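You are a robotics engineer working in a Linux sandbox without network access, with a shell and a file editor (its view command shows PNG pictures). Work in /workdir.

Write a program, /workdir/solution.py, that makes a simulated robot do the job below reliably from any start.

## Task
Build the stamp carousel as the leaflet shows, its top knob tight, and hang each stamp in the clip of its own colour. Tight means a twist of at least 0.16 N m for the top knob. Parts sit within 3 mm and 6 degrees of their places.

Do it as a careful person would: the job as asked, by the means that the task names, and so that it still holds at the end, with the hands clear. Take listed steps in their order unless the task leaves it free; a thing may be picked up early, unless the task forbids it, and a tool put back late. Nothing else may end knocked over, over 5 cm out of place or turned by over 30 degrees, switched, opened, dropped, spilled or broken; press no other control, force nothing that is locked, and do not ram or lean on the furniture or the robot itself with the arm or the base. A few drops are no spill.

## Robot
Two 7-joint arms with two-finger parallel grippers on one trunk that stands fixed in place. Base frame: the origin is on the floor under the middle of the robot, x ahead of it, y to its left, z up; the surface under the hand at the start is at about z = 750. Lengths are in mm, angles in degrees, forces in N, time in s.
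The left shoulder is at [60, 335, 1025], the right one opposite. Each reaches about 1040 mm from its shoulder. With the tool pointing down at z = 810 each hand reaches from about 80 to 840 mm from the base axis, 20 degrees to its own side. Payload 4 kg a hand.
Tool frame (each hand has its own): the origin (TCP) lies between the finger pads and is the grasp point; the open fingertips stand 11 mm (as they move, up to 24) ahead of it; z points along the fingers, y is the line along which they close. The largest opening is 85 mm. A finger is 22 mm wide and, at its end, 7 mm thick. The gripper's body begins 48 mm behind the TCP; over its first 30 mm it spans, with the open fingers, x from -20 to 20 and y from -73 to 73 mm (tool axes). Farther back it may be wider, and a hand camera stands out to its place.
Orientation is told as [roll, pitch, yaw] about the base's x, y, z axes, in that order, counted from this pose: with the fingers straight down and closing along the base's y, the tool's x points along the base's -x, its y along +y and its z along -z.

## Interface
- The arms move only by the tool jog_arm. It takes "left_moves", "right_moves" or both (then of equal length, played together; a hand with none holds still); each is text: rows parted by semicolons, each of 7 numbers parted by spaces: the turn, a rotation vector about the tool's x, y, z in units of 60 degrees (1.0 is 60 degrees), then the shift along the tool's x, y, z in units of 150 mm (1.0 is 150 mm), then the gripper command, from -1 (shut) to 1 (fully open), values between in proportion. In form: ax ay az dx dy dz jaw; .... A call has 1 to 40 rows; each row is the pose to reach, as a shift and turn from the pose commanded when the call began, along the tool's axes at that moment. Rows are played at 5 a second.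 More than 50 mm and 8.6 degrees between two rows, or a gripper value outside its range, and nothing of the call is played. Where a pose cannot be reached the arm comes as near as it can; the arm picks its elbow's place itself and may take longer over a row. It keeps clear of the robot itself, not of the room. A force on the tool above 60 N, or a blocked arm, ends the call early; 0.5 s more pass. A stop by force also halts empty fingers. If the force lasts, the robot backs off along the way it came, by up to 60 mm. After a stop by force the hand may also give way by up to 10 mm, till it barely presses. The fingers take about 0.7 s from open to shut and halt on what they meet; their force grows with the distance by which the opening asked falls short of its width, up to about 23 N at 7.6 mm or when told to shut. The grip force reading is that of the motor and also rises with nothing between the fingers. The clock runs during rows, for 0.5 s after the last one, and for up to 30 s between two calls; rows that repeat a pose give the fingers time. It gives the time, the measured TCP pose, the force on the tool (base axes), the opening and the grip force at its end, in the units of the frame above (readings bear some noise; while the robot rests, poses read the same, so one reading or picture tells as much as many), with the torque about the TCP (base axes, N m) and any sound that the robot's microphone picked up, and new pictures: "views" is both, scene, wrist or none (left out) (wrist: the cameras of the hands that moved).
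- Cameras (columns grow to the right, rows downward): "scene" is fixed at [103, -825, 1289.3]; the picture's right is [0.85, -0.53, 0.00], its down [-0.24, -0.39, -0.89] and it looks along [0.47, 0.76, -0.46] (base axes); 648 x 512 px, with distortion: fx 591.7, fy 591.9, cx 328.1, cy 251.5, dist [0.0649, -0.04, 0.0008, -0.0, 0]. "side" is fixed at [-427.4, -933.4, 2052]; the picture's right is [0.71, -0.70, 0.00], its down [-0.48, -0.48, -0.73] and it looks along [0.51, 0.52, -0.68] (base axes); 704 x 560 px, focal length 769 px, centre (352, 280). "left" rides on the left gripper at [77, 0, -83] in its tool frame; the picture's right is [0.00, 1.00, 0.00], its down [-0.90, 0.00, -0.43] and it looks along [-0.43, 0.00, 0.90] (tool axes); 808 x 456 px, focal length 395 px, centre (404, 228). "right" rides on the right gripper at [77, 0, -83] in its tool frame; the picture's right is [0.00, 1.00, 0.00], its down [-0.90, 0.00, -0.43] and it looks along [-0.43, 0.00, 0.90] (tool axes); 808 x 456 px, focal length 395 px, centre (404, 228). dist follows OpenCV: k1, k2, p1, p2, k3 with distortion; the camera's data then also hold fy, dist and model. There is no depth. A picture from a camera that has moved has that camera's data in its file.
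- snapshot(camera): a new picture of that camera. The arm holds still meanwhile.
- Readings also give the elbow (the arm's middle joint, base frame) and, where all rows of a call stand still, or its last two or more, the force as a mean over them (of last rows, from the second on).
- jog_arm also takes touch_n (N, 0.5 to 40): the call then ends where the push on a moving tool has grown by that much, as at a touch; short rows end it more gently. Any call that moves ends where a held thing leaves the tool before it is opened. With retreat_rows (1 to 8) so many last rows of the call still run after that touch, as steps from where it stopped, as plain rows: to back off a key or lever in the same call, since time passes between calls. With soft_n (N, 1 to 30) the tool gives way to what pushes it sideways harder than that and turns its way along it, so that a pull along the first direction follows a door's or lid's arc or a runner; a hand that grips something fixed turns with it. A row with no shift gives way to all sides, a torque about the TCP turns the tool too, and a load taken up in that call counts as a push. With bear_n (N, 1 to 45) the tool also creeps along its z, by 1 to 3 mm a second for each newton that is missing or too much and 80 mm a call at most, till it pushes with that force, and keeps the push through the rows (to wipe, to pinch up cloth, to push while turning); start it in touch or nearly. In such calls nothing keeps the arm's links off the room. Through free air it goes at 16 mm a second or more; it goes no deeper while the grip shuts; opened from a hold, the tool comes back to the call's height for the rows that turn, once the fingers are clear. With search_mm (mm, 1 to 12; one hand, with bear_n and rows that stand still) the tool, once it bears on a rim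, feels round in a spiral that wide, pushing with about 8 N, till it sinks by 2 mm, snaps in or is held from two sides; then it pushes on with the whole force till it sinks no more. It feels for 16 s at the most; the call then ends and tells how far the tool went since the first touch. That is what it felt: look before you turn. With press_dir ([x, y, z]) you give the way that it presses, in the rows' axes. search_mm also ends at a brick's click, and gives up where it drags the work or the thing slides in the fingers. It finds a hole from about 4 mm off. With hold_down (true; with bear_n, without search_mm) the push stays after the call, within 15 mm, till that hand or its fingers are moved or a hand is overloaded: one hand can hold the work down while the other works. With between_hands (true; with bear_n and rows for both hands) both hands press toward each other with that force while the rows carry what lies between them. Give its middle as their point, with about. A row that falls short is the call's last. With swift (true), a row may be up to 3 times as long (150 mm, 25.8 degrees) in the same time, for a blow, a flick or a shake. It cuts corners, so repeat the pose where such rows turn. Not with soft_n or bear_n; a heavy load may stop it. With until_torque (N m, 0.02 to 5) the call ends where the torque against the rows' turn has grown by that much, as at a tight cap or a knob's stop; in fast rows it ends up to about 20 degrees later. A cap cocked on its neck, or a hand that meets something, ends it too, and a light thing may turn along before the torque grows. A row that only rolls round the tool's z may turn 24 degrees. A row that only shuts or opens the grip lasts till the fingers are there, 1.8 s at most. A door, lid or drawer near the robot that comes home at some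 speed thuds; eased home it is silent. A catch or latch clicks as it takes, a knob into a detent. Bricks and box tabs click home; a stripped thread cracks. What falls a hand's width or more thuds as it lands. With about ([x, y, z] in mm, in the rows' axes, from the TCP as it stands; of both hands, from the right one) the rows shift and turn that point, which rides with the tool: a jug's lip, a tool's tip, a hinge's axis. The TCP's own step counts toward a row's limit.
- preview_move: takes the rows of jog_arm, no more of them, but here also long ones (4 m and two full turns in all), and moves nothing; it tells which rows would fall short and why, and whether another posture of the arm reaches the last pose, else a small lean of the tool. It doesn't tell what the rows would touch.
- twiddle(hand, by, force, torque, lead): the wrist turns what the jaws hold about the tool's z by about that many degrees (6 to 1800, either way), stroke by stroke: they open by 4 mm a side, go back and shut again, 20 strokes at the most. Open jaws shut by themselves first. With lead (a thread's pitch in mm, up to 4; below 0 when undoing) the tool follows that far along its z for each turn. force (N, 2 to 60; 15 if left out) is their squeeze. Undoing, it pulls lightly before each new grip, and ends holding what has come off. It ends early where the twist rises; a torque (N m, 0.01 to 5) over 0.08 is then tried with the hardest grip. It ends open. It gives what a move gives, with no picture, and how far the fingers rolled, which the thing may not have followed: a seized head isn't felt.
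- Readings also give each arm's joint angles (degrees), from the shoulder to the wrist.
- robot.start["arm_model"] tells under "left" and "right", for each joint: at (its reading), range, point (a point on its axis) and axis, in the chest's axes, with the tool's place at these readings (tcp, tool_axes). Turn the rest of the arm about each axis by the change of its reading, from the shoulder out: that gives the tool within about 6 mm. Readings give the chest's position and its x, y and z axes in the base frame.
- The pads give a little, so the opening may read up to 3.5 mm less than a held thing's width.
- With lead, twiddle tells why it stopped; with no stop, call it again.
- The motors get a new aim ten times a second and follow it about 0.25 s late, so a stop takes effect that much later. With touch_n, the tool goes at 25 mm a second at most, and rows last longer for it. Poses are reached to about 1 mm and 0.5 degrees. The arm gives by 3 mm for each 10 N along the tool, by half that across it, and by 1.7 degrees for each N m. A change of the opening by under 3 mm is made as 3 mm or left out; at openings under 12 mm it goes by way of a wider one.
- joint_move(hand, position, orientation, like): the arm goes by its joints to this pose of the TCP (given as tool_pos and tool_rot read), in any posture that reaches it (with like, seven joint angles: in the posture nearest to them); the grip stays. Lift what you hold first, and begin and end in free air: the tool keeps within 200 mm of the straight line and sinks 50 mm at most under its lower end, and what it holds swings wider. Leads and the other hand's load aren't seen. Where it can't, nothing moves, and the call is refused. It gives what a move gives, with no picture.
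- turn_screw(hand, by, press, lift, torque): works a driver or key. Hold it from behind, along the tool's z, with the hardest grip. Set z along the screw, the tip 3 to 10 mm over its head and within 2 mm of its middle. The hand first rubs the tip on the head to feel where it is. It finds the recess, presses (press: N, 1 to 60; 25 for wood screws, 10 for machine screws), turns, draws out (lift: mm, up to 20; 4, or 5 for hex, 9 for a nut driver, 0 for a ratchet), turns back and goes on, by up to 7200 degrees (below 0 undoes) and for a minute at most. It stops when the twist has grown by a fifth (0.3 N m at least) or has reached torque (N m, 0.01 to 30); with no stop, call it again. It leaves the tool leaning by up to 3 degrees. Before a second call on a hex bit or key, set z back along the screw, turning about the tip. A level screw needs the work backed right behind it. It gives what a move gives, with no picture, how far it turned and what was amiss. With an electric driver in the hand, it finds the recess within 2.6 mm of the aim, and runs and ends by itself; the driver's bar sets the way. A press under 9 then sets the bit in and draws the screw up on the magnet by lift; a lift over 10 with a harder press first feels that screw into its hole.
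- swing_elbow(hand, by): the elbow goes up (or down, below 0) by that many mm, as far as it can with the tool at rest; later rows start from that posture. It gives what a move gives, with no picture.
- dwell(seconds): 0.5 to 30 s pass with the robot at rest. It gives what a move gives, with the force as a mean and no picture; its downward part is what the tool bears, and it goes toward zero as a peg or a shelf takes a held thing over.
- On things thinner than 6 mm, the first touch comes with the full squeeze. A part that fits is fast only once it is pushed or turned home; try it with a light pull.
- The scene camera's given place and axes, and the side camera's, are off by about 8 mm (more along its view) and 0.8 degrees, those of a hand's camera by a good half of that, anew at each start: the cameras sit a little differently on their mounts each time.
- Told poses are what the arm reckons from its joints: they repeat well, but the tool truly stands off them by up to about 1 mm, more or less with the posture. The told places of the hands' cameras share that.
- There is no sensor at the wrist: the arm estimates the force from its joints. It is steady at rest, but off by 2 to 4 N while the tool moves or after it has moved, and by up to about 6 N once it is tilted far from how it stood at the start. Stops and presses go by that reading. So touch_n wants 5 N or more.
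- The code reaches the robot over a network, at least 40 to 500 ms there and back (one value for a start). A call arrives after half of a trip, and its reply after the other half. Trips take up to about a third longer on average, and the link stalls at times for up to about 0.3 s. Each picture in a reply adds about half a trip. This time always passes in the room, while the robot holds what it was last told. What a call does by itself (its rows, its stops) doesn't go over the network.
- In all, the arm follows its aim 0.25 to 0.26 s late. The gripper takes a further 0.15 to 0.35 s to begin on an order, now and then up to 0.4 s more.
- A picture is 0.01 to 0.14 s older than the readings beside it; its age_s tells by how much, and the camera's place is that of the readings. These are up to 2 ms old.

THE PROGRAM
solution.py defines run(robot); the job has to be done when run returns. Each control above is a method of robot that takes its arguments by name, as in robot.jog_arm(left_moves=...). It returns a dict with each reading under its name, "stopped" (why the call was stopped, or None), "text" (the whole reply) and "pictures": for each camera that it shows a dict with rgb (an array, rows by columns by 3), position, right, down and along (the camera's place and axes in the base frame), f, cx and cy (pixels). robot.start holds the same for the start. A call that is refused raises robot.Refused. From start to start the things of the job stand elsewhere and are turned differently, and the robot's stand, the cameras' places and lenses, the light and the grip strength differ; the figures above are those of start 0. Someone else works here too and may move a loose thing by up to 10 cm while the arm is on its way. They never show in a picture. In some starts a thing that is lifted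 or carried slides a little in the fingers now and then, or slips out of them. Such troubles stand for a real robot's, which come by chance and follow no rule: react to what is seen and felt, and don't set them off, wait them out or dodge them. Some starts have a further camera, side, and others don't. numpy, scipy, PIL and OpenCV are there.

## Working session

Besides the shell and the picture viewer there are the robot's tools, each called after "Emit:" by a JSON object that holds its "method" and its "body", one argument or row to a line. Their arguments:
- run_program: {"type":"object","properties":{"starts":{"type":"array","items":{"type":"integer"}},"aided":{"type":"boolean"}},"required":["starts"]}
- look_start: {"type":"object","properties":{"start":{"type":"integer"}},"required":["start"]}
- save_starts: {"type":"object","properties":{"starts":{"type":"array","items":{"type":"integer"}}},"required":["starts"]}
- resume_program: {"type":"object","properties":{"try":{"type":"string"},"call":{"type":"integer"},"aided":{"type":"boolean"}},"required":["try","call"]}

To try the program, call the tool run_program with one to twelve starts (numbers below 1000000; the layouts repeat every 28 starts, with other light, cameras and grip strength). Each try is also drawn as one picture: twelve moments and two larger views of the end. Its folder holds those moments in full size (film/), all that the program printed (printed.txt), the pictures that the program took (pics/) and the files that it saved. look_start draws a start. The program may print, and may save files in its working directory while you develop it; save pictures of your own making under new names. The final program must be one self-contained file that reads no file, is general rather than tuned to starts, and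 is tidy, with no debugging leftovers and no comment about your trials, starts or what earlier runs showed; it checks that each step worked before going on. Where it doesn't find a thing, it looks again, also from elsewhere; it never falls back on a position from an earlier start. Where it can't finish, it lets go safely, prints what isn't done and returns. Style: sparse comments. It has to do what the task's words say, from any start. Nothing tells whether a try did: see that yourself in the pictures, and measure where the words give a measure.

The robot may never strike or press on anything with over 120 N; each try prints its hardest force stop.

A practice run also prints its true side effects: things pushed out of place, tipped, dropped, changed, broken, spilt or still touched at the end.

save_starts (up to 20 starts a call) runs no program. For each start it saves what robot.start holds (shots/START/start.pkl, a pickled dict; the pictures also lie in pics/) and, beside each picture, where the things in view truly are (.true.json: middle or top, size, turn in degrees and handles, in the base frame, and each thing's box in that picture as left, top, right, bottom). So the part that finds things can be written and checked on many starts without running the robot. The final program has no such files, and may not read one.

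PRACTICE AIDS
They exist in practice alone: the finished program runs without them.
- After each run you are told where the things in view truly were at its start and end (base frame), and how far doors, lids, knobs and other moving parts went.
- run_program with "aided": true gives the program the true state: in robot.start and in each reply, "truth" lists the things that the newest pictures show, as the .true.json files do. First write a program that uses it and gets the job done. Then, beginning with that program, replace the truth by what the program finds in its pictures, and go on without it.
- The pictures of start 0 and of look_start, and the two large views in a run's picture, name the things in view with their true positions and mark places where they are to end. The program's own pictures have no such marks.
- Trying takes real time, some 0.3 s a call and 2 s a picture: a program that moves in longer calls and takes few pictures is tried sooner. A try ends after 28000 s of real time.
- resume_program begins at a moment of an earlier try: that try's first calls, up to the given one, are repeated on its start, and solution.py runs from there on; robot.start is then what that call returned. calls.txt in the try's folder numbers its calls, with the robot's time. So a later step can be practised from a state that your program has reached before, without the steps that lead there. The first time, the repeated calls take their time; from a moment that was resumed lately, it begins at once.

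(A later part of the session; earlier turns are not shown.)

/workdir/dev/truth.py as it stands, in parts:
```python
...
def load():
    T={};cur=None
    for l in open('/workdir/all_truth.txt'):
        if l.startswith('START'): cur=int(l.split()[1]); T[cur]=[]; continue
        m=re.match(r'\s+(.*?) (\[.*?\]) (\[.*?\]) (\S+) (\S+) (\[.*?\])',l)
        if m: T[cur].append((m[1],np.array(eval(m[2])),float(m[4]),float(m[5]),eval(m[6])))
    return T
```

```bash
cd /workdir && grep -n -A140 'INJ drop knob' runs/026_start18/log.txt | cut -c1-200 | grep -v '^[0-9]*-#' | head -70; grep -n 'REFUSED' runs/026_start1*/log.txt | cut -c1-330 | head -30
```

```text
673:INJ drop knob 51.50 [528.4 -80.7 948.5]
675-== hunt cpu 94 wall 1335
680-    foot True 0.70 [496.2 -40.1 750.9] [-0.1 -0.4  0.1] | l 0.67 yaw 64.7 lean 0.2 | s 0.80 yaw 97.1 lean 0.1
681-    found knob [413.6 -23.5 771.2] lean 43 yaw 124 0.56 label 0.00 [(470, [693.0, -235.0, 763.0], 69)]
682-== pick small wheel right lean 0 tilt 0 cam -23  [496.  -40.2 897.6]
688-    moved [ 0.1 -0.  -0.2 -0.  -0.   0. ]
692-    foot True 0.64 [496.3 -40.2 751. ] [ 0.1 -0.1  0.1] | l 0.54 yaw 64.6 lean 1.1
693-    seated small wheel True 0.78 [496.2 -40.1 889.3] lean 0.1 yaw 109.1
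694-== make_room cpu 104 wall 1382
695-== drag cpu 110 wall 1388
696-== pick knob left lean 43 tilt 68 cam 30 PINCH [413.6 -23.5 771.2]
699-    doubted ['knob']
700-!! pick: the knob is no longer where it was
701-== hunt cpu 115 wall 1416
707-    foot True 0.68 [496.5 -40.3 750.9] [ 0.2 -0.  -0.1] | l 0.71 yaw 64.8 lean 0.4 | s 0.82 yaw 109.1 lean 0.1
708-    found knob NOT [(491, [693.0, -235.0, 763.0], 69)]
717-    foot True 0.69 [496.4 -41.8 750.7] [-0.  -1.5 -0.1] | l 0.73 yaw 64.8 lean 0.5 | s 0.00 yaw 109.1 lean 0.1
718-    found knob [493.2 -77.5 777.2] lean 0 yaw -0 0.61 label 0.00 [(505, [693.0, -235.0, 763.0], 69)]
719-== make_room cpu 121 wall 1489
720-== drag cpu 131 wall 1500
721-!! make_room: there is no way to take the knob
722-== hunt cpu 134 wall 1504
727-    foot True 0.67 [496.3 -40.  751.1] [-0.1  1.8  0.4] | l 0.62 yaw 64.9 lean 0.6 | s 0.81 yaw 109.1 lean 0.1
728-    found knob NOT [(512, [693.0, -235.0, 763.0], 69)]
736-    foot True 0.69 [496.4 -41.4 751.1] [ 0.1 -1.4 -0. ] | l 0.75 yaw 64.8 lean 0.3 | s 0.00 yaw 109.1 lean 0.1
737-    found knob NOT [(525, [693.0, -235.0, 763.0], 69)]
745-    foot True 0.73 [496.6 -39.8 751.1] [ 0.2  1.6 -0. ] | l 0.73 yaw 64.7 lean 0.2 | s 0.74 yaw 109.1 lean 0.8
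746-    found knob [496.5  55.7 773.6] lean 0 yaw 0 0.64 label 0.00 [(538, [693.0, -235.0, 763.0], 69)]
747-== make_room cpu 145 wall 1622
748-== pick knob left lean 0 tilt 25 cam -105  [496.5  55.7 773.6]
751-    doubted ['knob']
752-!! pick: the knob is no longer where it was
753-== hunt cpu 151 wall 1646
758-    foot True 0.69 [496.1 -41.4 750. ] [-0.4 -1.6 -1.1] | l 0.70 yaw 64.6 lean 0.2 | s 0.81 yaw 109.0 lean 0.1
759-    found knob NOT [(548, [693.0, -235.0, 763.0], 69)]
766-    foot True 0.69 [496.4 -41.6 750.8] [ 0.3 -0.2  0.8] | l 0.73 yaw 64.9 lean 0.6 | s 0.00 yaw 109.0 lean 0.1
767-    found knob NOT [(560, [693.0, -235.0, 763.0], 69)]
775-    foot True 0.71 [496.8 -39.9 751.2] [0.4 1.7 0.4] | l 0.71 yaw 64.8 lean 0.2 | s 0.77 yaw 109.1 lean 0.3
776-    found knob NOT [(573, [693.0, -235.0, 763.0], 69)]
777-== find_carousel cpu 160 wall 1748
781-    foot True 0.71 [496.3 -40.1 750.9] [-0.5 -0.2 -0.3] | l 0.66 yaw 64.7 lean 0.5 | s 0.81 yaw 109.1 lean 0.1
782-    seated knob False 0.00 [496.5  55.7 759.1] lean 0.0 yaw 0.3
783-== find_carousel cpu 161 wall 1776
787-    foot True 0.72 [496.2 -40.2 750.8] [-0.  -0.2 -0.1] | l 0.66 yaw 64.8 lean 0.2 | s 0.81 yaw 109.1 lean 0.0
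788-    seated knob False 0.00 [496.5  55.7 759.1] lean 0.0 yaw 0.3
789-== hunt cpu 163 wall 1801
794-    foot True 0.67 [496.  -41.5 749.7] [-0.2 -1.3 -1.1] | l 0.71 yaw 64.7 lean 0.2 | s 0.84 yaw 109.0 lean 0.1
795-    found knob NOT [(592, [693.0, -235.0, 763.0], 69)]
802-    foot True 0.68 [496.1 -41.6 750.7] [ 0.1 -0.   1. ] | l 0.75 yaw 64.8 lean 0.1 | s 0.74 yaw 108.8 lean 0.6
803-    found knob NOT [(604, [693.0, -235.0, 763.0], 69)]
811-    foot True 0.71 [496.6 -39.9 750.9] [0.6 1.6 0.2] | l 0.72 yaw 64.7 lean 0.0 | s 0.77 yaw 109.1 lean 0.4
812-    found knob NOT [(617, [693.0, -235.0, 763.0], 69)]
813-== find_carousel cpu 172 wall 1912
runs/026_start14/log.txt:84:REFUSED joint_move it found no way there; nothing moved [ 9.3 41.  -1.6 79.3  1.3 59.8 24.1] [  37.3   46.     0.7  126.9  -55.2 -103.6    5.8]
runs/026_start14/log.txt:86:REFUSED joint_move it found no way there; nothing moved [ 9.2 38.2 -1.8 76.   1.3 66.  24.2] [  37.3   46.     0.7  126.9  -55.2 -103.6    5.8]
runs/026_start14/log.txt:88:REFUSED joint_move it found no way there; nothing moved [ 9.2 40.9 -1.8 79.4  1.5 59.7 24. ] [ 37.4  36.9   0.8 126.7 -53.7 -98.1  13.6]
runs/026_start14/log.txt:90:REFUSED joint_move it found no way there; nothing moved [10.6 10.5 -1.6 94.   0.5 75.6 47.3] [ 37.4  36.9   0.8 126.7 -53.7 -98.1  13.6]
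runs/026_start14/log.txt:91:REFUSED joint_move it found no way there; nothing moved [10.6 10.5 -1.6 94.   0.5 75.6 47.3] [ 37.4  36.9   0.8 126.7 -53.7 -98.1  13.6]
runs/026_start14/log.txt:92:REFUSED joint_move it found no way there; nothing moved [10.6 10.5 -1.6 94.   0.5 75.6 47.3] [ 37.4  36.9   0.8 126.7 -53.7 -98.1  13.6]
runs/026_start14/log.txt:93:REFUSED joint_move it found no way there; nothing moved [10.6 10.5 -1.6 94.   0.5 75.6 47.3] [ 37.4  36.9   0.8 126.7 -53.7 -98.1  13.6]
runs/026_start14/log.txt:95:REFUSED joint_move it found no way there; nothing moved [ 13.1  10.6   1.6  94.   -0.4  75.6 -11.4] [ 37.4  36.9   0.8 126.7 -53.7 -98.1  13.6]
runs/026_start14/log.txt:96:REFUSED joint_move it found no way there; nothing moved [ 13.1  10.6   1.6  94.   -0.4  75.6 -11.4] [ 37.4  36.9   0.8 126.7 -53.7 -98.1  13.6]
runs/026_start14/log.txt:97:REFUSED joint_move it found no way there; nothing moved [ 13.1  10.6   1.6  94.   -0.4  75.6 -11.4] [ 37.4  36.9   0.8 126.7 -53.7 -98.1  13.6]
runs/026_start14/log.txt:98:REFUSED joint_move it found no way there; nothing moved [ 13.1  10.6   1.6  94.   -0.4  75.6 -11.4] [ 37.4  36.9   0.8 126.7 -53.7 -98.1  13.6]
runs/026_start14/log.txt:100:REFUSED joint_move it found no way there; nothing moved [ 10.6  10.5  -1.5  93.9   0.3  75.6 107.7] [ 37.4  36.9   0.8 126.7 -53.7 -98.1  13.6]
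runs/026_start14/log.txt:101:REFUSED joint_move it found no way there; nothing moved [ 10.6  10.5  -1.5  93.9   0.3  75.6 107.7] [ 37.4  36.9   0.8 126.7 -53.7 -98.1  13.6]
runs/026_start14/log.txt:102:REFUSED joint_move it found no way there; nothing moved [ 10.6  10.5  -1.5  93.9   0.3  75.6 107.7] [ 37.4  36.9   0.8 126.7 -53.7 -98.1  13.6]
runs/026_start14/log.txt:103:REFUSED joint_move it found no way there; nothing moved [ 10.6  10.5  -1.5  93.9   0.3  75.6 107.7] [ 37.4  36.9   0.8 126.7 -53.7 -98.1  13.6]
runs/026_start14/log.txt:105:REFUSED joint_move it found no way there; nothing moved [ 13.3  10.5   2.   94.   -0.5  75.7 -71.3] [ 37.4  36.9   0.8 126.7 -53.7 -98.1  13.6]
runs/026_start14/log.txt:106:REFUSED joint_move it found no way there; nothing moved [ 13.3  10.5   2.   94.   -0.5  75.7 -71.3] [ 37.4  36.9   0.8 126.7 -53.7 -98.1  13.6]
runs/026_start14/log.txt:107:REFUSED joint_move it found no way there; nothing moved [ 13.3  10.5   2.   94.   -0.5  75.7 -71.3] [ 37.4  36.9   0.8 126.7 -53.7 -98.1  13.6]
runs/026_start14/log.txt:108:REFUSED joint_move it found no way there; nothing moved [ 13.3  10.5   2.   94.   -0.5  75.7 -71.3] [ 37.4  36.9   0.8 126.7 -53.7 -98.1  13.6]
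runs/026_start14/log.txt:110:REFUSED joint_move it found no way there; nothing moved [-15.3  13.3 -34.2  93.1   7.6  76.1 159.9] [ 37.4  36.9   0.8 126.7 -53.7 -98.1  13.6]
runs/026_start14/log.txt:111:REFUSED joint_move it found no way there; nothing moved [-15.3  13.3 -34.2  93.1   7.6  76.1 159.9] [ 37.4  36.9   0.8 126.7 -53.7 -98.1  13.6]
runs/026_start14/log.txt:112:REFUSED joint_move it found no way there; nothing moved [-15.3  13.3 -34.2  93.1   7.6  76.1 159.9] [ 37.4  36.9   0.8 126.7 -53.7 -98.1  13.6]
runs/026_start14/log.txt:113:REFUSED joint_move it found no way there; nothing moved [-15.3  13.3 -34.2  93.1   7.6  76.1 159.9] [ 37.4  36.9   0.8 126.7 -53.7 -98.1  13.6]
runs/026_start14/log.txt:115:REFUSED joint_move it found no way there; nothing moved [  14.7   10.4    3.4   94.1   -0.5   75.6 -131.2] [ 37.4  36.9   0.8 126.7 -53.7 -98.1  13.6]
runs/026_start14/log.txt:116:REFUSED joint_move it found no way there; nothing moved [  14.7   10.4    3.4   94.1   -0.5   75.6 -131.2] [ 37.4  36.9   0.8 126.7 -53.7 -98.1  13.6]
runs/026_start14/log.txt:117:REFUSED joint_move it found no way there; nothing moved [  14.7   10.4    3.4   94.1   -0.5   75.6 -131.2] [ 37.4  36.9   0.8 126.7 -53.7 -98.1  13.6]
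runs/026_start14/log.txt:118:REFUSED joint_move it found no way there; nothing moved [  14.7   10.4    3.4   94.1   -0.5   75.6 -131.2] [ 37.4  36.9   0.8 126.7 -53.7 -98.1  13.6]
runs/026_start14/log.txt:576:REFUSED joint_move it found no way there; nothing moved [-16.4  13.5 -35.2  93.    7.7  76.2 159.9] [-78.   91.5 -63.2 107.  -68.4  43.8 168.9]
runs/026_start14/log.txt:577:REFUSED joint_move it found no way there; nothing moved [-16.4  13.5 -35.2  93.    7.7  76.2 159.9] [-78.   91.5 -63.2 107.  -68.4  43.8 168.9]
runs/026_start14/log.txt:578:REFUSED joint_move it found no way there; nothing moved [-16.4  13.5 -35.2  93.    7.7  76.2 159.9] [-78.   91.5 -63.2 107.  -68.4  43.8 168.9]
```

View /workdir/runs/026_start18/film.png

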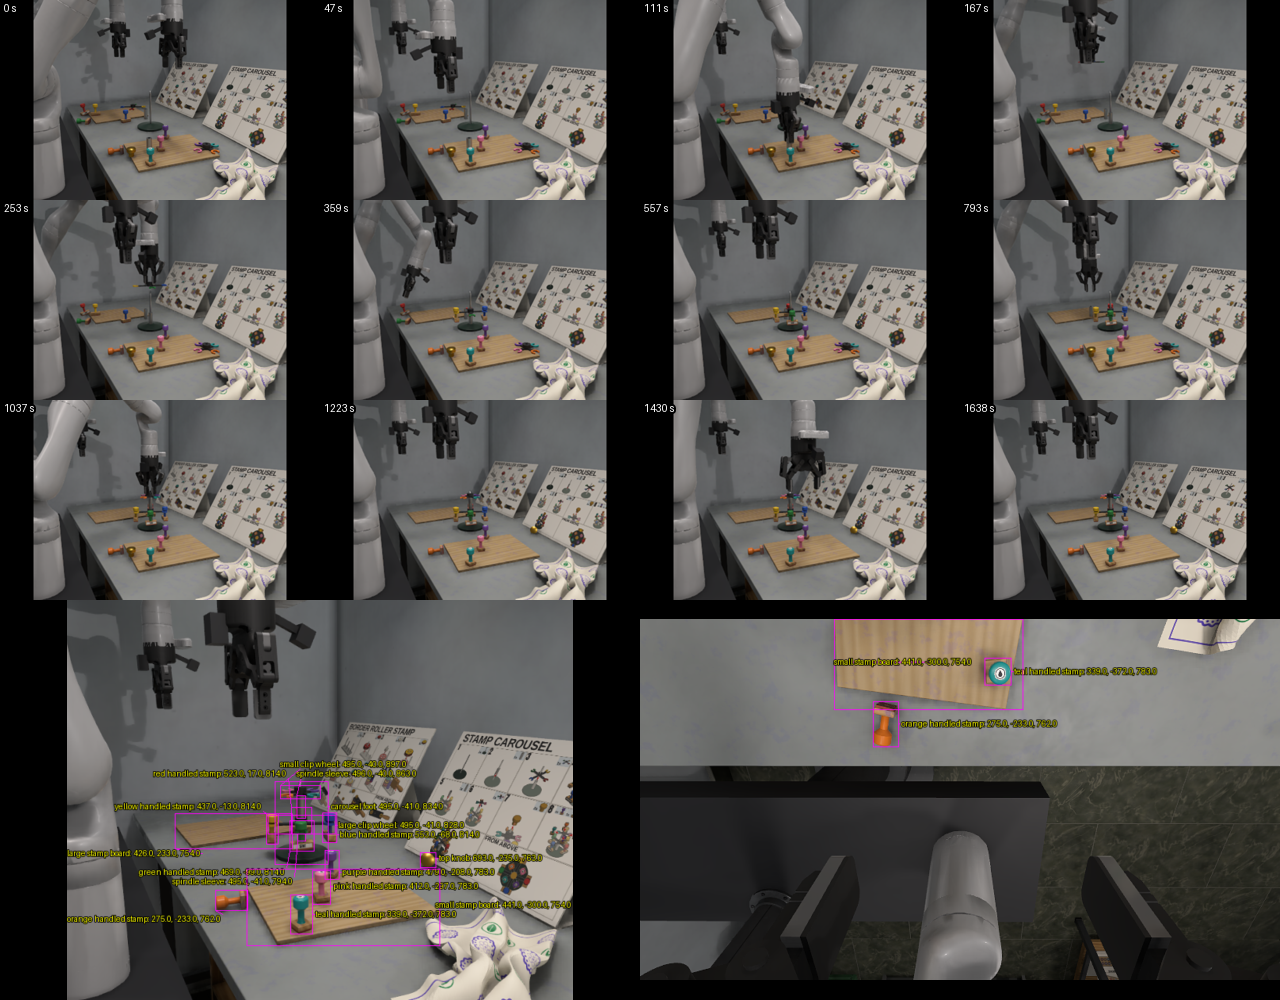

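```bash
cd /workdir; grep -i leaflet all_truth.txt | head -3 | cut -c1-300; python - <<'E'
import json,glob
for s in sorted(glob.glob('shots/*'),key=lambda s:int(s.split('/')[1])):
    T={}
    for f in glob.glob(s+'/pics/*.true.json'):
        for t in json.load(open(f))['things']:
            T[(t['name'],tuple(t.get('centre',t.get('top',()))))]=t
    b=[k[1] for k in T if 'board' in k[0]]
    if len(b)<2: print(s,'boards',b); continue
    mx,my=(b[0][0]+b[1][0])/2,(b[0][1]+b[1][1])/2
    print(s,(mx,my),[(k[0],round(k[1][0]-mx),round(k[1][1]-my),round(k[1][2]),T[k].get('size')) for k in T if not any(w in k[0] for w in ('stamp','sleeve','wheel','knob','foot'))])
E
```

```text
    leaflet [773.0, -376.0, 883.0] [420.0, 193.0, 265.0] -96.0 0 [750.0, 1015.0] 
    leaflet [778.0, -266.0, 883.0] [420.0, 193.0, 265.0] -91.0 0 [750.0, 1015.0] 
shots/0 (505.5, -41.5) []
shots/1 (503.5, 21.0) []
shots/2 (407.0, 5.5) []
shots/3 (446.5, -5.5) []
shots/4 (467.0, -49.5) []
shots/5 boards [(373.0, -352.0, 754.0)]
shots/6 (462.0, -21.5) []
shots/7 (543.5, 15.5) []
shots/8 (538.0, 60.5) []
shots/9 (526.0, -100.0) []
shots/10 (533.5, -29.5) []
shots/11 (521.0, -58.0) []
shots/12 (547.0, 7.0) []
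shots/13 boards [(424.0, -260.0, 754.0)]
shots/14 (510.5, -98.0) []
shots/15 (452.0, -51.5) []
shots/16 (507.5, 23.5) []
shots/17 boards [(458.0, -367.0, 754.0)]
shots/18 (433.5, -33.5) []
shots/19 (413.5, 14.0) []
shots/20 (478.0, 4.5) []
shots/21 (404.5, -91.5) []
shots/22 (454.5, -54.0) []
shots/23 (489.0, -0.5) []
shots/24 (561.0, -92.5) []
shots/25 (534.0, -88.5) []
shots/26 (491.5, 27.0) []
shots/27 (527.5, 14.0) []
```

```bash
cd /workdir && for f in runs/02*/log.txt; do grep -H -B4 'slipped out' $f | cut -c1-210; done | head -120
```

```text
runs/021_start31/log.txt-    hold knob True 0.80 [ 0.6 -0.  -0. ] [ 0.4 -1.3  0.3] label 0.00
runs/021_start31/log.txt-== approach cpu 76 wall 1363
runs/021_start31/log.txt-#443 822 r jog_ [ 308.8 -386.5  881.2] miss [ 0.2 -0.2  0.7] 0.1 F[ 1  1 -1] w30.0 
runs/021_start31/log.txt-#444 829 r join [462.2  20.  975. ] miss [  16.1 -161.7  -28.9] 82.0 F[ 0  2 -2] w0.0 stopped (right hand): the held thing left the tool; the comm
runs/021_start31/log.txt:!! approach: the knob slipped out of the fingers
runs/021_start51/log.txt-#230 486 l jog_ [523.8  45.  905.8] miss [-0.3 -0.2  0.2] 0.3 F[-1  0 -1] w24.9 
runs/021_start51/log.txt-!! hang: the red stamp did not enter its clip
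runs/021_start51/log.txt-== put_down cpu 43 wall 780
runs/021_start51/log.txt-#231 498 l join [554.8 190.8 900.9] miss [7.6 4.  2.5] 19.0 F[ 0 -1  1] w0.0 stopped (left hand): the held thing left the tool; the comma
runs/021_start51/log.txt:!! put_down: the red stamp slipped out of the fingers
--
runs/021_start51/log.txt-    hold yellow stamp True 0.74 [0.1 0.  0. ] [-0.4  0.2  0.5] label 20.00
runs/021_start51/log.txt-== approach cpu 115 wall 2300
runs/021_start51/log.txt-#768 1569 l jog_ [496.  388.6 913.5] miss [ 0.3 -0.2  0.9] 0.2 F[ 0 -2 -1] w24.9 
runs/021_start51/log.txt-#769 1571 l join [433.1 138.1 953.9] miss [ 49.8 126.2 -21.7] 60.4 F[-1 -5  0] w0.0 stopped (left hand): the held thing left the tool; the comma
runs/021_start51/log.txt:!! approach: the yellow stamp slipped out of the fingers
--
runs/021_start51/log.txt-    foot True 0.66 [429.9  44.8 749.4] [-0.1 -0.4 -0.2] | l 0.72 yaw -1.6 lean 3.7
runs/021_start51/log.txt-== hang cpu 121 wall 2426
runs/021_start51/log.txt-#814 1667 l jog_ to8 [432.8 137.8 866.4] miss [0.1 0.3 0.4] 0.3 F[-1  0  0] w24.9 
runs/021_start51/log.txt-#815 1669 l jog_ to10 [432.  108.9 866.4] miss [-0.3 -0.  -0.3] 0.2 F[-1  1  0] w0.0 stopped in row 1 (left hand): the held thing left the tool; 
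runs/021_start51/log.txt:!! hang: the yellow stamp slipped out of the fingers
--
runs/021_start51/log.txt-    hold knob True 0.76 [0.4 0.1 0. ] [ 0.1 -1.1  2.8] label 0.00
runs/021_start51/log.txt-== approach cpu 161 wall 3352
runs/021_start51/log.txt-#1211 2368 r jog_ [ 415.6 -119.7  881.2] miss [-0.5 -0.2  0. ] 0.2 F[0 1 0] w29.7 
runs/021_start51/log.txt-#1212 2370 r join [431.6  43.7 994.1] miss [  5.2 -73.6 -55.7] 20.3 F[-1  2  0] w0.0 stopped (right hand): the held thing left the tool; the comm
runs/021_start51/log.txt:!! approach: the knob slipped out of the fingers
runs/022_start29/log.txt-== approach cpu 33 wall 454
runs/022_start29/log.txt-#174 352 l jog_ [453.1 158.1 903.4] miss [-0.   0.4  0.1] 0.2 F[-1 -1 -1] w16.9 
runs/022_start29/log.txt-#176 356 l jog_ [460.8 146.8 911.7] miss [0.6 0.  0.5] 0.0 F[-1 -2 -1] w26.6 
runs/022_start29/log.txt-#176 356 l jog_ [ 508.4   21.4 1016.4] miss [ -47.1  125.4 -104.2] 157.8 F[-1 -2 -1] w26.6 stopped (left hand): the held thing left the tool; the comma
runs/022_start29/log.txt:!! approach: the second sleeve slipped out of the fingers
runs/023_start12/log.txt-== approach cpu 32 wall 278
runs/023_start12/log.txt-#79 183 r jog_ [414.2  76.3 903.5] miss [-0.3 -0.3 -0.1] 0.2 F[ 2  0 -2] w17.9 
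runs/023_start12/log.txt-#81 189 r jog_ [491.   10.6 975.7] miss [-1.1  0.6 -0.2] 0.0 F[ 1  0 -2] w26.9 
runs/023_start12/log.txt-#81 189 r jog_ [ 522.6  -34.8 1016.4] miss [-32.7  45.9 -40.8] 38.7 F[ 1  0 -2] w26.9 stopped (right hand): the held thing left the tool; the comm
runs/023_start12/log.txt:!! approach: the first sleeve slipped out of the fingers
--
runs/023_start12/log.txt-== approach cpu 39 wall 423
runs/023_start12/log.txt-#142 298 r jog_ [ 415.3 -179.6  903.4] miss [-0.3  0.4  0.8] 0.1 F[ 0 -1 -3] w16.8 
runs/023_start12/log.txt-#144 304 r jog_ [ 454.7 -142.1  930.9] miss [0.1 0.1 0. ] 0.0 F[ 1 -1 -1] w26.9 
runs/023_start12/log.txt-#144 304 r jog_ [ 522.2  -34.1 1016.4] miss [ -67.4 -107.9  -85.5] 142.0 F[ 1 -1 -1] w26.9 stopped (right hand): the held thing left the tool; the comm
runs/023_start12/log.txt:!! approach: the first sleeve slipped out of the fingers
--
runs/023_start12/log.txt-#381 733 r jog_ [ 524.2 -144.1  983.3] miss [-0.2  0.3  0.3] 0.2 F[ 0 -1 -2] w16.3 
runs/023_start12/log.txt-REFUSED joint_move it found no way there; nothing moved
runs/023_start12/log.txt-#383 740 r jog_ [ 429.7 -249.7 1049.1] miss [0.1 0.  0. ] 0.0 F[ 0 -1  0] w26.9 
runs/023_start12/log.txt-#383 740 r jog_ [ 429.4 -251.4 1050. ] miss [ 0.4  1.7 -0.9] 1.0 F[ 0 -1  0] w26.9 stopped (right hand): the held thing left the tool; the comm
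runs/023_start12/log.txt:!! put_down: the second sleeve slipped out of the fingers
runs/023_start8/log.txt-== approach cpu 33 wall 345
runs/023_start8/log.txt-#96 257 r jog_ [ 474.6 -164.2  903.5] miss [-0.2 -0.2  0.3] 0.1 F[ 1  0 -3] w16.8 
runs/023_start8/log.txt-#98 262 r jog_ [476.   -2.7 997. ] miss [ 0.1 -0.2  0.2] 0.1 F[ 1  2 -1] w26.9 
runs/023_start8/log.txt-#98 262 r jog_ [474.9   0.  997.5] miss [ 1.1 -2.9 -0.3] 0.8 F[ 1  2 -1] w26.9 stopped (right hand): the held thing left the tool; the comm
runs/023_start8/log.txt:!! approach: the first sleeve slipped out of the fingers
--
runs/023_start8/log.txt-    moved [ 0.7  1.1 -0.6  0.4 -0.   0.1]
runs/023_start8/log.txt-#115 303 l jog_ [391.2 -26.3 788.3] miss [-0.3  0.2  0. ] 0.3 F[-2  0  0] w16.8 
runs/023_start8/log.txt-#117 306 l jog_ [391.4 -25.6 847.1] miss [0.2 0.1 0.1] 0.1 F[-2  2  1] w26.9 
runs/023_start8/log.txt-#117 306 l jog_ [391.2 -26.3 846.3] miss [0.4 0.7 0.8] 0.1 F[-2  2  1] w26.9 stopped in row 2 (left hand): the held thing left the tool; 
runs/023_start8/log.txt:!! make_room: the first sleeve slipped out of the fingers
runs/026_start15/log.txt-== approach cpu 69 wall 702
runs/026_start15/log.txt-#261 630 l jog_ [489.3 150.7 911.1] miss [ 0.1 -0.   0.5] 0.3 F[1 0 0] w24.7 
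runs/026_start15/log.txt-#263 636 l jog_ [495.5 137.5 916.5] miss [0.  0.1 0.1] 0.0 F[0 0 0] w33.8 
runs/026_start15/log.txt-#263 636 l jog_ [524.   51.  953.9] miss [-28.5  86.6 -37.3] 145.0 F[0 0 0] w33.8 stopped (left hand): the held thing left the tool; the comma
runs/026_start15/log.txt:!! approach: the green stamp slipped out of the fingers
--
runs/026_start15/log.txt-== approach cpu 397 wall 3650
runs/026_start15/log.txt-#999 3407 r jog_ [ 414.7 -393.4  903.4] miss [-0.2  0.2 -0.2] 0.1 F[ 0 -2  0] w17.9 
runs/026_start15/log.txt-#1001 3412 r jog_ [ 489.6 -219.4  948.7] miss [-0.5 -3.2 -0.8] 0.4 F[ 0 -1  1] w27.0 
runs/026_start15/log.txt-#1001 3412 r jog_ [460.2 -15.3 997.7] miss [  29.  -207.3  -49.8] 68.6 F[ 0 -1  1] w27.0 stopped (right hand): the held thing left the tool; the comm
runs/026_start15/log.txt:!! approach: the second sleeve slipped out of the fingers
```

```bash
cd /workdir && cat dev/dbg.py src/c_chain.py; grep -n 'second sleeve\|REFUSED\|^!!' runs/026_start15/log.txt | grep -v 'green stamp' | cut -c1-200 | awk -F: '$1>900' | uniq -f1 | head -60
```

```text
import os, pickle, time, traceback
W0 = os.times().elapsed
np.set_printoptions(precision=1, suppress=True, linewidth=200, legacy="1.25")
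LOG = open("log.txt", "w"); ST = dict(t=0, n=0, job=None, looks=[]); SHOTS = []; TRUTH = {}
def true_of(p): return [v for k, v in TRUTH.items() if {"knob": "knob", "first": "sleeve0", "second": "sleeve0", "large": "large clip", "small": "small clip"}.get(p.name.split()[0], p.name.split()[0] + " hand") in k]
def log(*a): LOG.write(" ".join(map(str, a)) + "\n"); LOG.flush()
def wrapm(cls, name, before=None, after=None):
    f = getattr(cls, name)
    def g(self, *a, **k):
        c = before(self, *a, **k) if before else None
        try: r = f(self, *a, **k)
        except Trouble as e:
            if not hasattr(e, "seen"): e.seen = 1; log("!! %s: %s" % (name, e))
            raise
        if after: after(self, r, c, *a, **k)
        return r
    setattr(cls, name, g)
class Spy:
    def __init__(s, r): s.r, s.start, s.Refused = r, r.start, r.Refused
    def __getattr__(s, n):
        def g(**k):
            try: r = getattr(s.r, n)(**k)
            except s.Refused as e: log("REFUSED", n, e, *([np.array(ST["r"][k["hand"] + "_joint angles"]), np.array(k["like"])] if n == "joint_move" else [])); raise
            for t in r.get("truth") or []:
                if "centre" in t: TRUTH[t["name"] + ("" if "sleeve" not in t["name"] else str(int(t["centre"][2] > 790 and math.dist(t["centre"][:2], ST["job"].foot.pose.p[:2]) < 9)) if ST["job"].foot.pose else "")] = (ST["n"], t["centre"], t.get("tilt"))
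            ST["n"] += 1; ST["t"] = r.get("time", ST["t"]); ST["op"] = n[:4] + "".join(" %s%s" % (q[:2], k[q]) for q in ("touch_n", "bear_n") if q in k); ST["r"] = r
            if n == "twiddle": log("#%d %.0f twiddle" % (ST["n"], ST["t"]), r["fingers rolled"], r["stopped"], r[k["hand"] + "_tool_pos"], r[k["hand"] + "_grip_width"])
            return r
        return g
def _settle(self, reply, goal, _f=Arm.settle):
    try: return _f(self, reply, goal)
    finally:
        m = goal.offset(self.tool)
        log("#%d %.0f %s %s %s miss %s %.1f F%s w%.1f %s" % (ST["n"], ST["t"], self.name[0], ST["op"], goal.p, m[:3], np.linalg.norm(m[3:]), self.force.round().astype(int), self.width, (reply["stopped"] or "")[:60]))
Arm.settle = _settle
def state(job): return {p.name: (p.pose.p, p.pose.R, p.mounted, p in job.scene.parts) for p in [job.foot, *job.parts.values()] if p.pose is not None}
def _look(self, v, c):
    self.last = v; v.n = ST["n"]; j = ST["job"]
    ST["looks"].append(dict(n=v.n, arm=self.name, w=self.width, err=self.camera.error, grey=self.camera.grey, parts=state(j), boards=[(b.pose.p, b.pose.R) for b in j.scene.boards],
                            held=self.held and (self.held.name, self.grip.pose.p, self.grip.pose.R, self.grip.waist, self.grip.width)))
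    pickle.dump(ST["looks"], open("looks.pkl", "wb"))
wrapm(Arm, "look", None, _look)
def crop(v, parts, size=200, half=None, at=None, text=""):
    U = np.vstack([v.pixels(p.pose(outline(p, v, parts)[0])) for p in parts])
    at = parts[0].centre if at is None else at; c = v.pixels(at)
    h = (half or parts[0].shape.radius * 1.2) * v.focal / max(v.eye.local(at)[2], 30); s = size / 2 / h
    A = np.array([[s, 0, size / 2 - c[0] * s], [0, s, size / 2 - c[1] * s]])
    im = cv2.warpAffine((255 * (v.rgb / 255.) ** .7).astype(np.uint8), A, (size, size), flags=cv2.INTER_CUBIC)
    for u in U @ A[:, :2].T + A[:, 2]:
        if (u >= 0).all() and (u < size - 1).all(): im[int(u[1] + .5), int(u[0] + .5)] = (0, 255, 0)
    cv2.putText(im, "%d %s" % (getattr(v, "n", 0), text), (2, 12), 0, .42, (255, 255, 0)); SHOTS.append(im[..., ::-1].copy())
    k = (len(SHOTS) - 1) // 40; ims = SHOTS[40 * k:]; ims = ims + [SHOTS[0] * 0] * (-len(ims) % 8)
    cv2.imwrite("fits%d.png" % k, np.vstack([np.hstack(ims[i:i + 8]) for i in range(0, len(ims), 8)]))
def _hold(self, r, g, arm, view):
    s = agreement(arm.held, [view]); w = arm.grip.waist
    log("    hold", arm.held.name, r, "%.2f" % s, arm.grip.pose(w) - g(w), g.offset(arm.grip.pose)[3:], "label %.2f" % arm.held.label); crop(view, [arm.held], text="hold %.2f" % s)
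wrapm(Watch, "check_hold", lambda s, arm, view: arm.grip.pose, _hold)
def _car(self, r, p, views):
    o = self.scene.parts + [a.held for a in self.arms if a.held]
    log("    foot", r, "%.2f" % agreement(self.foot, views, o), self.foot.pose.p, p.offset(self.foot.pose)[:3], *["| %s %.2f yaw %.1f lean %.1f" % (w.name[0], agreement(w, views, o), heading(w.pose.R[:, 0]), lean(w.pose.R)) for w in self.mounted() if is_wheel(w)])
    crop(views[0], [self.foot] + self.mounted() + [a.held for a in self.arms if a.held], half=95, at=self.foot.pose.p + 90 * UP, text="foot")
wrapm(Watch, "check_carousel", lambda s, v: s.foot.pose, _car)
wrapm(Watch, "seen_seated", None, lambda s, r, c, part, views: log("    seated", part.name, r, "%.2f" % agreement(part, views, s.scene.parts), part.pose.p, "lean %.1f yaw %.1f" % (lean(part.pose.R), heading(part.pose.R[:, 0]))))
wrapm(Watch, "seek", lambda s, v: s.missing(), lambda s, r, c, v: [log("    found", p.name, *((p.centre, "lean %.0f yaw %.0f %.2f label %.2f" % (lean(p.pose.R), heading(p.pose.R[:, 0]), agreement(p, best_views(p.centre, v, 5), s.scene.parts), p.label)) if p in s.scene.parts else ["NOT"]), true_of(p) or "") for p in c])
wrapm(Watch, "doubted", None, lambda s, r, c, v, parts: r and log("    doubted", [p.name for p in r]))
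wrapm(Watch, "survey", None, lambda s, r, c: log("    cal", [a.camera.error.round(2).tolist() for a in s.arms], "foot", s.foot.pose.p, "cloth", len(s.scene.cloth)))
wrapm(Job, "pick", lambda s, part, route, grip: log("== pick", part.name, route.arm.name, "lean %.0f tilt %.0f cam %.0f %s" % (lean(part.pose.R), grip.tilt(), heading(route.goal.R[:, 0]), "" if grip.firm else "PINCH"), part.centre) or part.pose,
      lambda s, r, p, part, route, grip: (log("    moved", p.offset(part.pose)), crop(r.last, [part], text="pick")))
for _n in "put_down", "move_foot", "hunt", "find_carousel", "inspect", "finish", "slip_on", "screw_on", "hang", "approach", "make_room", "drag", "prepare", "tighten":
    wrapm(Job, _n, lambda s, *a, _n=_n: log("== %s" % _n, "cpu %.0f wall %.0f" % (time.process_time(), os.times().elapsed - W0)))
wrapm(Job, "__init__", lambda s, r: ST.update(job=s))
_run = run
def run(robot):
    try: _run(Spy(robot))
    except Exception: log(traceback.format_exc()); raise
    finally: log("END t %.0f calls %d cpu %.0f wall %.0f" % (ST["t"], ST["n"], time.process_time(), os.times().elapsed - W0))


class Chain:
    """Kinematics of one arm."""

    def __init__(self, model, chest):
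        self.zero = np.array(model["at"], float)
        self.low, self.high = np.array(model["range"], float).T
        self.axes = unit(np.array(model["axis"]) @ chest.R.T)
        self.points = chest(model["point"])
        self.tool = chest @ Pose(model["tcp"], np.array(model["tool_axes"]).T)
        self.skew = np.array([cross(np.eye(3), a) for a in self.axes])
        self.skew2 = self.skew @ self.skew
        self.shoulder, self.wrist = self.points[1], self.tool.local(self.points[5])

    def forward(self, q):
        """Tool pose, Jacobian and joint places."""
        a = np.radians(q - self.zero)[:, None, None]
        turns = np.eye(3) + np.sin(a) * self.skew + (1 - np.cos(a)) * self.skew2
        shifts = self.points - (turns @ self.points[..., None])[..., 0]
        R, t = np.empty((8, 3, 3)), np.zeros((8, 3))
        R[0] = np.eye(3)
        for k in range(7):
            t[k + 1] = t[k] + R[k] @ shifts[k]
            R[k + 1] = R[k] @ turns[k]
        axes = (R[:7] @ self.axes[..., None])[..., 0]
        joints = (R[:7] @ self.points[..., None])[..., 0] + t[:7]
        tool = Pose(t[7], R[7]) @ self.tool
        return tool, np.vstack([cross(axes, tool.p - joints).T * math.pi / 180, axes.T]), joints

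    def follow(self, q, goal):
        """Least-motion inverse kinematics, as the robot does it for rows."""
        q = q.copy()
        for _ in range(6):
            tool, J, _ = self.forward(q)
            error = np.r_[goal.p - tool.p, np.degrees(cv2.Rodrigues(goal.R @ tool.R.T)[0][:, 0])]
            if abs(error).max() < 0.2:
                return q
            step = J.T @ np.linalg.solve(J @ J.T + 1e-4 * np.eye(6), error)
            q += step
        return None

    def margin(self, q):
        """Degrees left to the nearest joint stop or singular posture."""
        return min((q - self.low).min(), (self.high - q).min(), q[3] - 10, abs(q[5]) - 8)

    def postures(self, goal, swivels):
        """Joint angles that reach the pose, for each swivel and either bend of the wrist."""
        wrist, found = goal(self.wrist), []
        for swivel in swivels:
            q = np.array([0, 35, swivel, 90, 0, 0, 0.0])
            for _ in range(14):
                tool, J, joints = self.forward(q)
                error = wrist - joints[5]
                if abs(error).max() < 0.5:
                    break
                K = cross(J[3:].T, joints[5] - joints)[[0, 1, 3]].T * math.pi / 180
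                step = K.T @ np.linalg.solve(K @ K.T + 1e-3 * np.eye(3), error)
                q[[0, 1, 3]] += step * min(1, 35 / abs(step).max())
            else:
                continue
            z, aim, roll, pitch = tool.R[:, 2], goal.R[:, 2], J[3:, 4], J[3:, 5]
            way = cross(pitch, z)
            q[4] = math.degrees(math.atan2(cross(roll, way) @ aim, way @ aim))
            q[5] = math.degrees(math.acos(np.clip(z @ aim, -1, 1)))
            tool, J, _ = self.forward(q)
            q[6] = turn_of(goal.R @ tool.R.T) @ J[3:, 6]
            for option in (wrap(q), wrap(q * [1, 1, 1, 1, 1, -1, 1] + [0, 0, 0, 0, 180, 0, 180])):
                if self.margin(option) > 2:
                    found.append(option)
        return found
915:== pick second sleeve right lean 0 tilt 0 cam -2  [ 414.5 -393.   783.8]
924:    hold second sleeve True 0.80 [ 0.4  0.1 -0. ] [-0.3  0.   0.7] label 0.00
929:!! approach: the second sleeve slipped out of the fingers
937:    found second sleeve NOT [(1007, [489.0, -237.0, 784.0], 0)]
945:    found second sleeve [ 489.2 -236.1  783.6] lean 0 yaw -0 0.92 label 0.00 [(1015, [489.0, -237.0, 784.0], 0)]
964:== pick second sleeve right lean 0 tilt 0 cam -0  [ 489.2 -236.1  783.6]
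973:    hold second sleeve True 0.82 [ 0.2  0.1 -0. ] [-0.3 -0.1 -0.2] label 0.00
977:    hold second sleeve True 0.83 [ 0. -0. -0.] [-0.1  0.1  0.9] label 0.00
980:    hold second sleeve True 0.81 [-0. -0. -0.] [-0.1 -0.   0.2] label 0.00
983:INJ drop second sleeve 34.61 [492.6 -26.1 962.4]
991:    seated second sleeve False 0.00 [492.6 -26.  936.4] lean 0.3 yaw 134.0
993:    found second sleeve NOT [(1064, [666.0, -49.0, 758.0], 90)]
1000:    seated second sleeve False 0.14 [492.6 -26.  936.4] lean 0.3 yaw 134.0
1002:    found second sleeve NOT [(1072, [666.0, -49.0, 758.0], 90)]
1011:    seated second sleeve False 0.00 [492.6 -26.  936.4] lean 0.3 yaw 134.0
1012:    found second sleeve NOT [(1085, [666.0, -49.0, 758.0], 90)]
1021:    seated second sleeve False 0.00 [492.6 -26.  936.4] lean 0.3 yaw 134.0
1022:    found second sleeve NOT [(1098, [666.0, -49.0, 758.0], 90)]
1028:    seated second sleeve False 0.09 [492.6 -26.  936.4] lean 0.3 yaw 134.0
1034:    seated second sleeve False 0.08 [492.6 -26.  936.4] lean 0.3 yaw 134.0
1035:    found second sleeve [180.1 164.4 766.4] lean 83 yaw 88 0.00 label 0.00 [(1110, [666.0, -49.0, 758.0], 90)]
1037:== pick second sleeve left lean 97 tilt 58 cam -99  [180.1 164.4 766.4]
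1040:    doubted ['second sleeve']
1041:!! pick: the second sleeve is no longer where it was
1047:    found second sleeve NOT [(1119, [666.0, -49.0, 758.0], 90)]
1055:    found second sleeve NOT [(1131, [666.0, -49.0, 758.0], 90)]
1064:    found second sleeve [666.2 -47.6 758.9] lean 90 yaw -175 0.88 label 0.00 [(1144, [666.0, -49.0, 758.0], 90)]
1066:== pick second sleeve left lean 90 tilt -58 cam -7  [666.2 -47.6 758.9]
1077:    hold second sleeve True 0.80 [-0.3  0.1  1.7] [-0.9 -0.7 -0.2] label 0.00
1082:    hold second sleeve True 0.79 [-0.1 -0.1  0.2] [0.4 0.6 0.4] label 0.00
1087:== pick second sleeve left lean 0 tilt 0 cam -113  [490.3 134.8 782.4]
1088:!! pick: the left hand found no way there
1089:== pick second sleeve left lean 0 tilt 0 cam 7  [490.3 134.8 782.4]
1090:!! pick: the left hand found no way there
1091:== pick second sleeve left lean 0 tilt 0 cam 52  [490.3 134.8 782.4]
1092:!! pick: the left hand found no way there
1093:== pick second sleeve left lean 0 tilt 0 cam -83  [490.3 134.8 782.4]
1094:!! pick: the left hand found no way there
```

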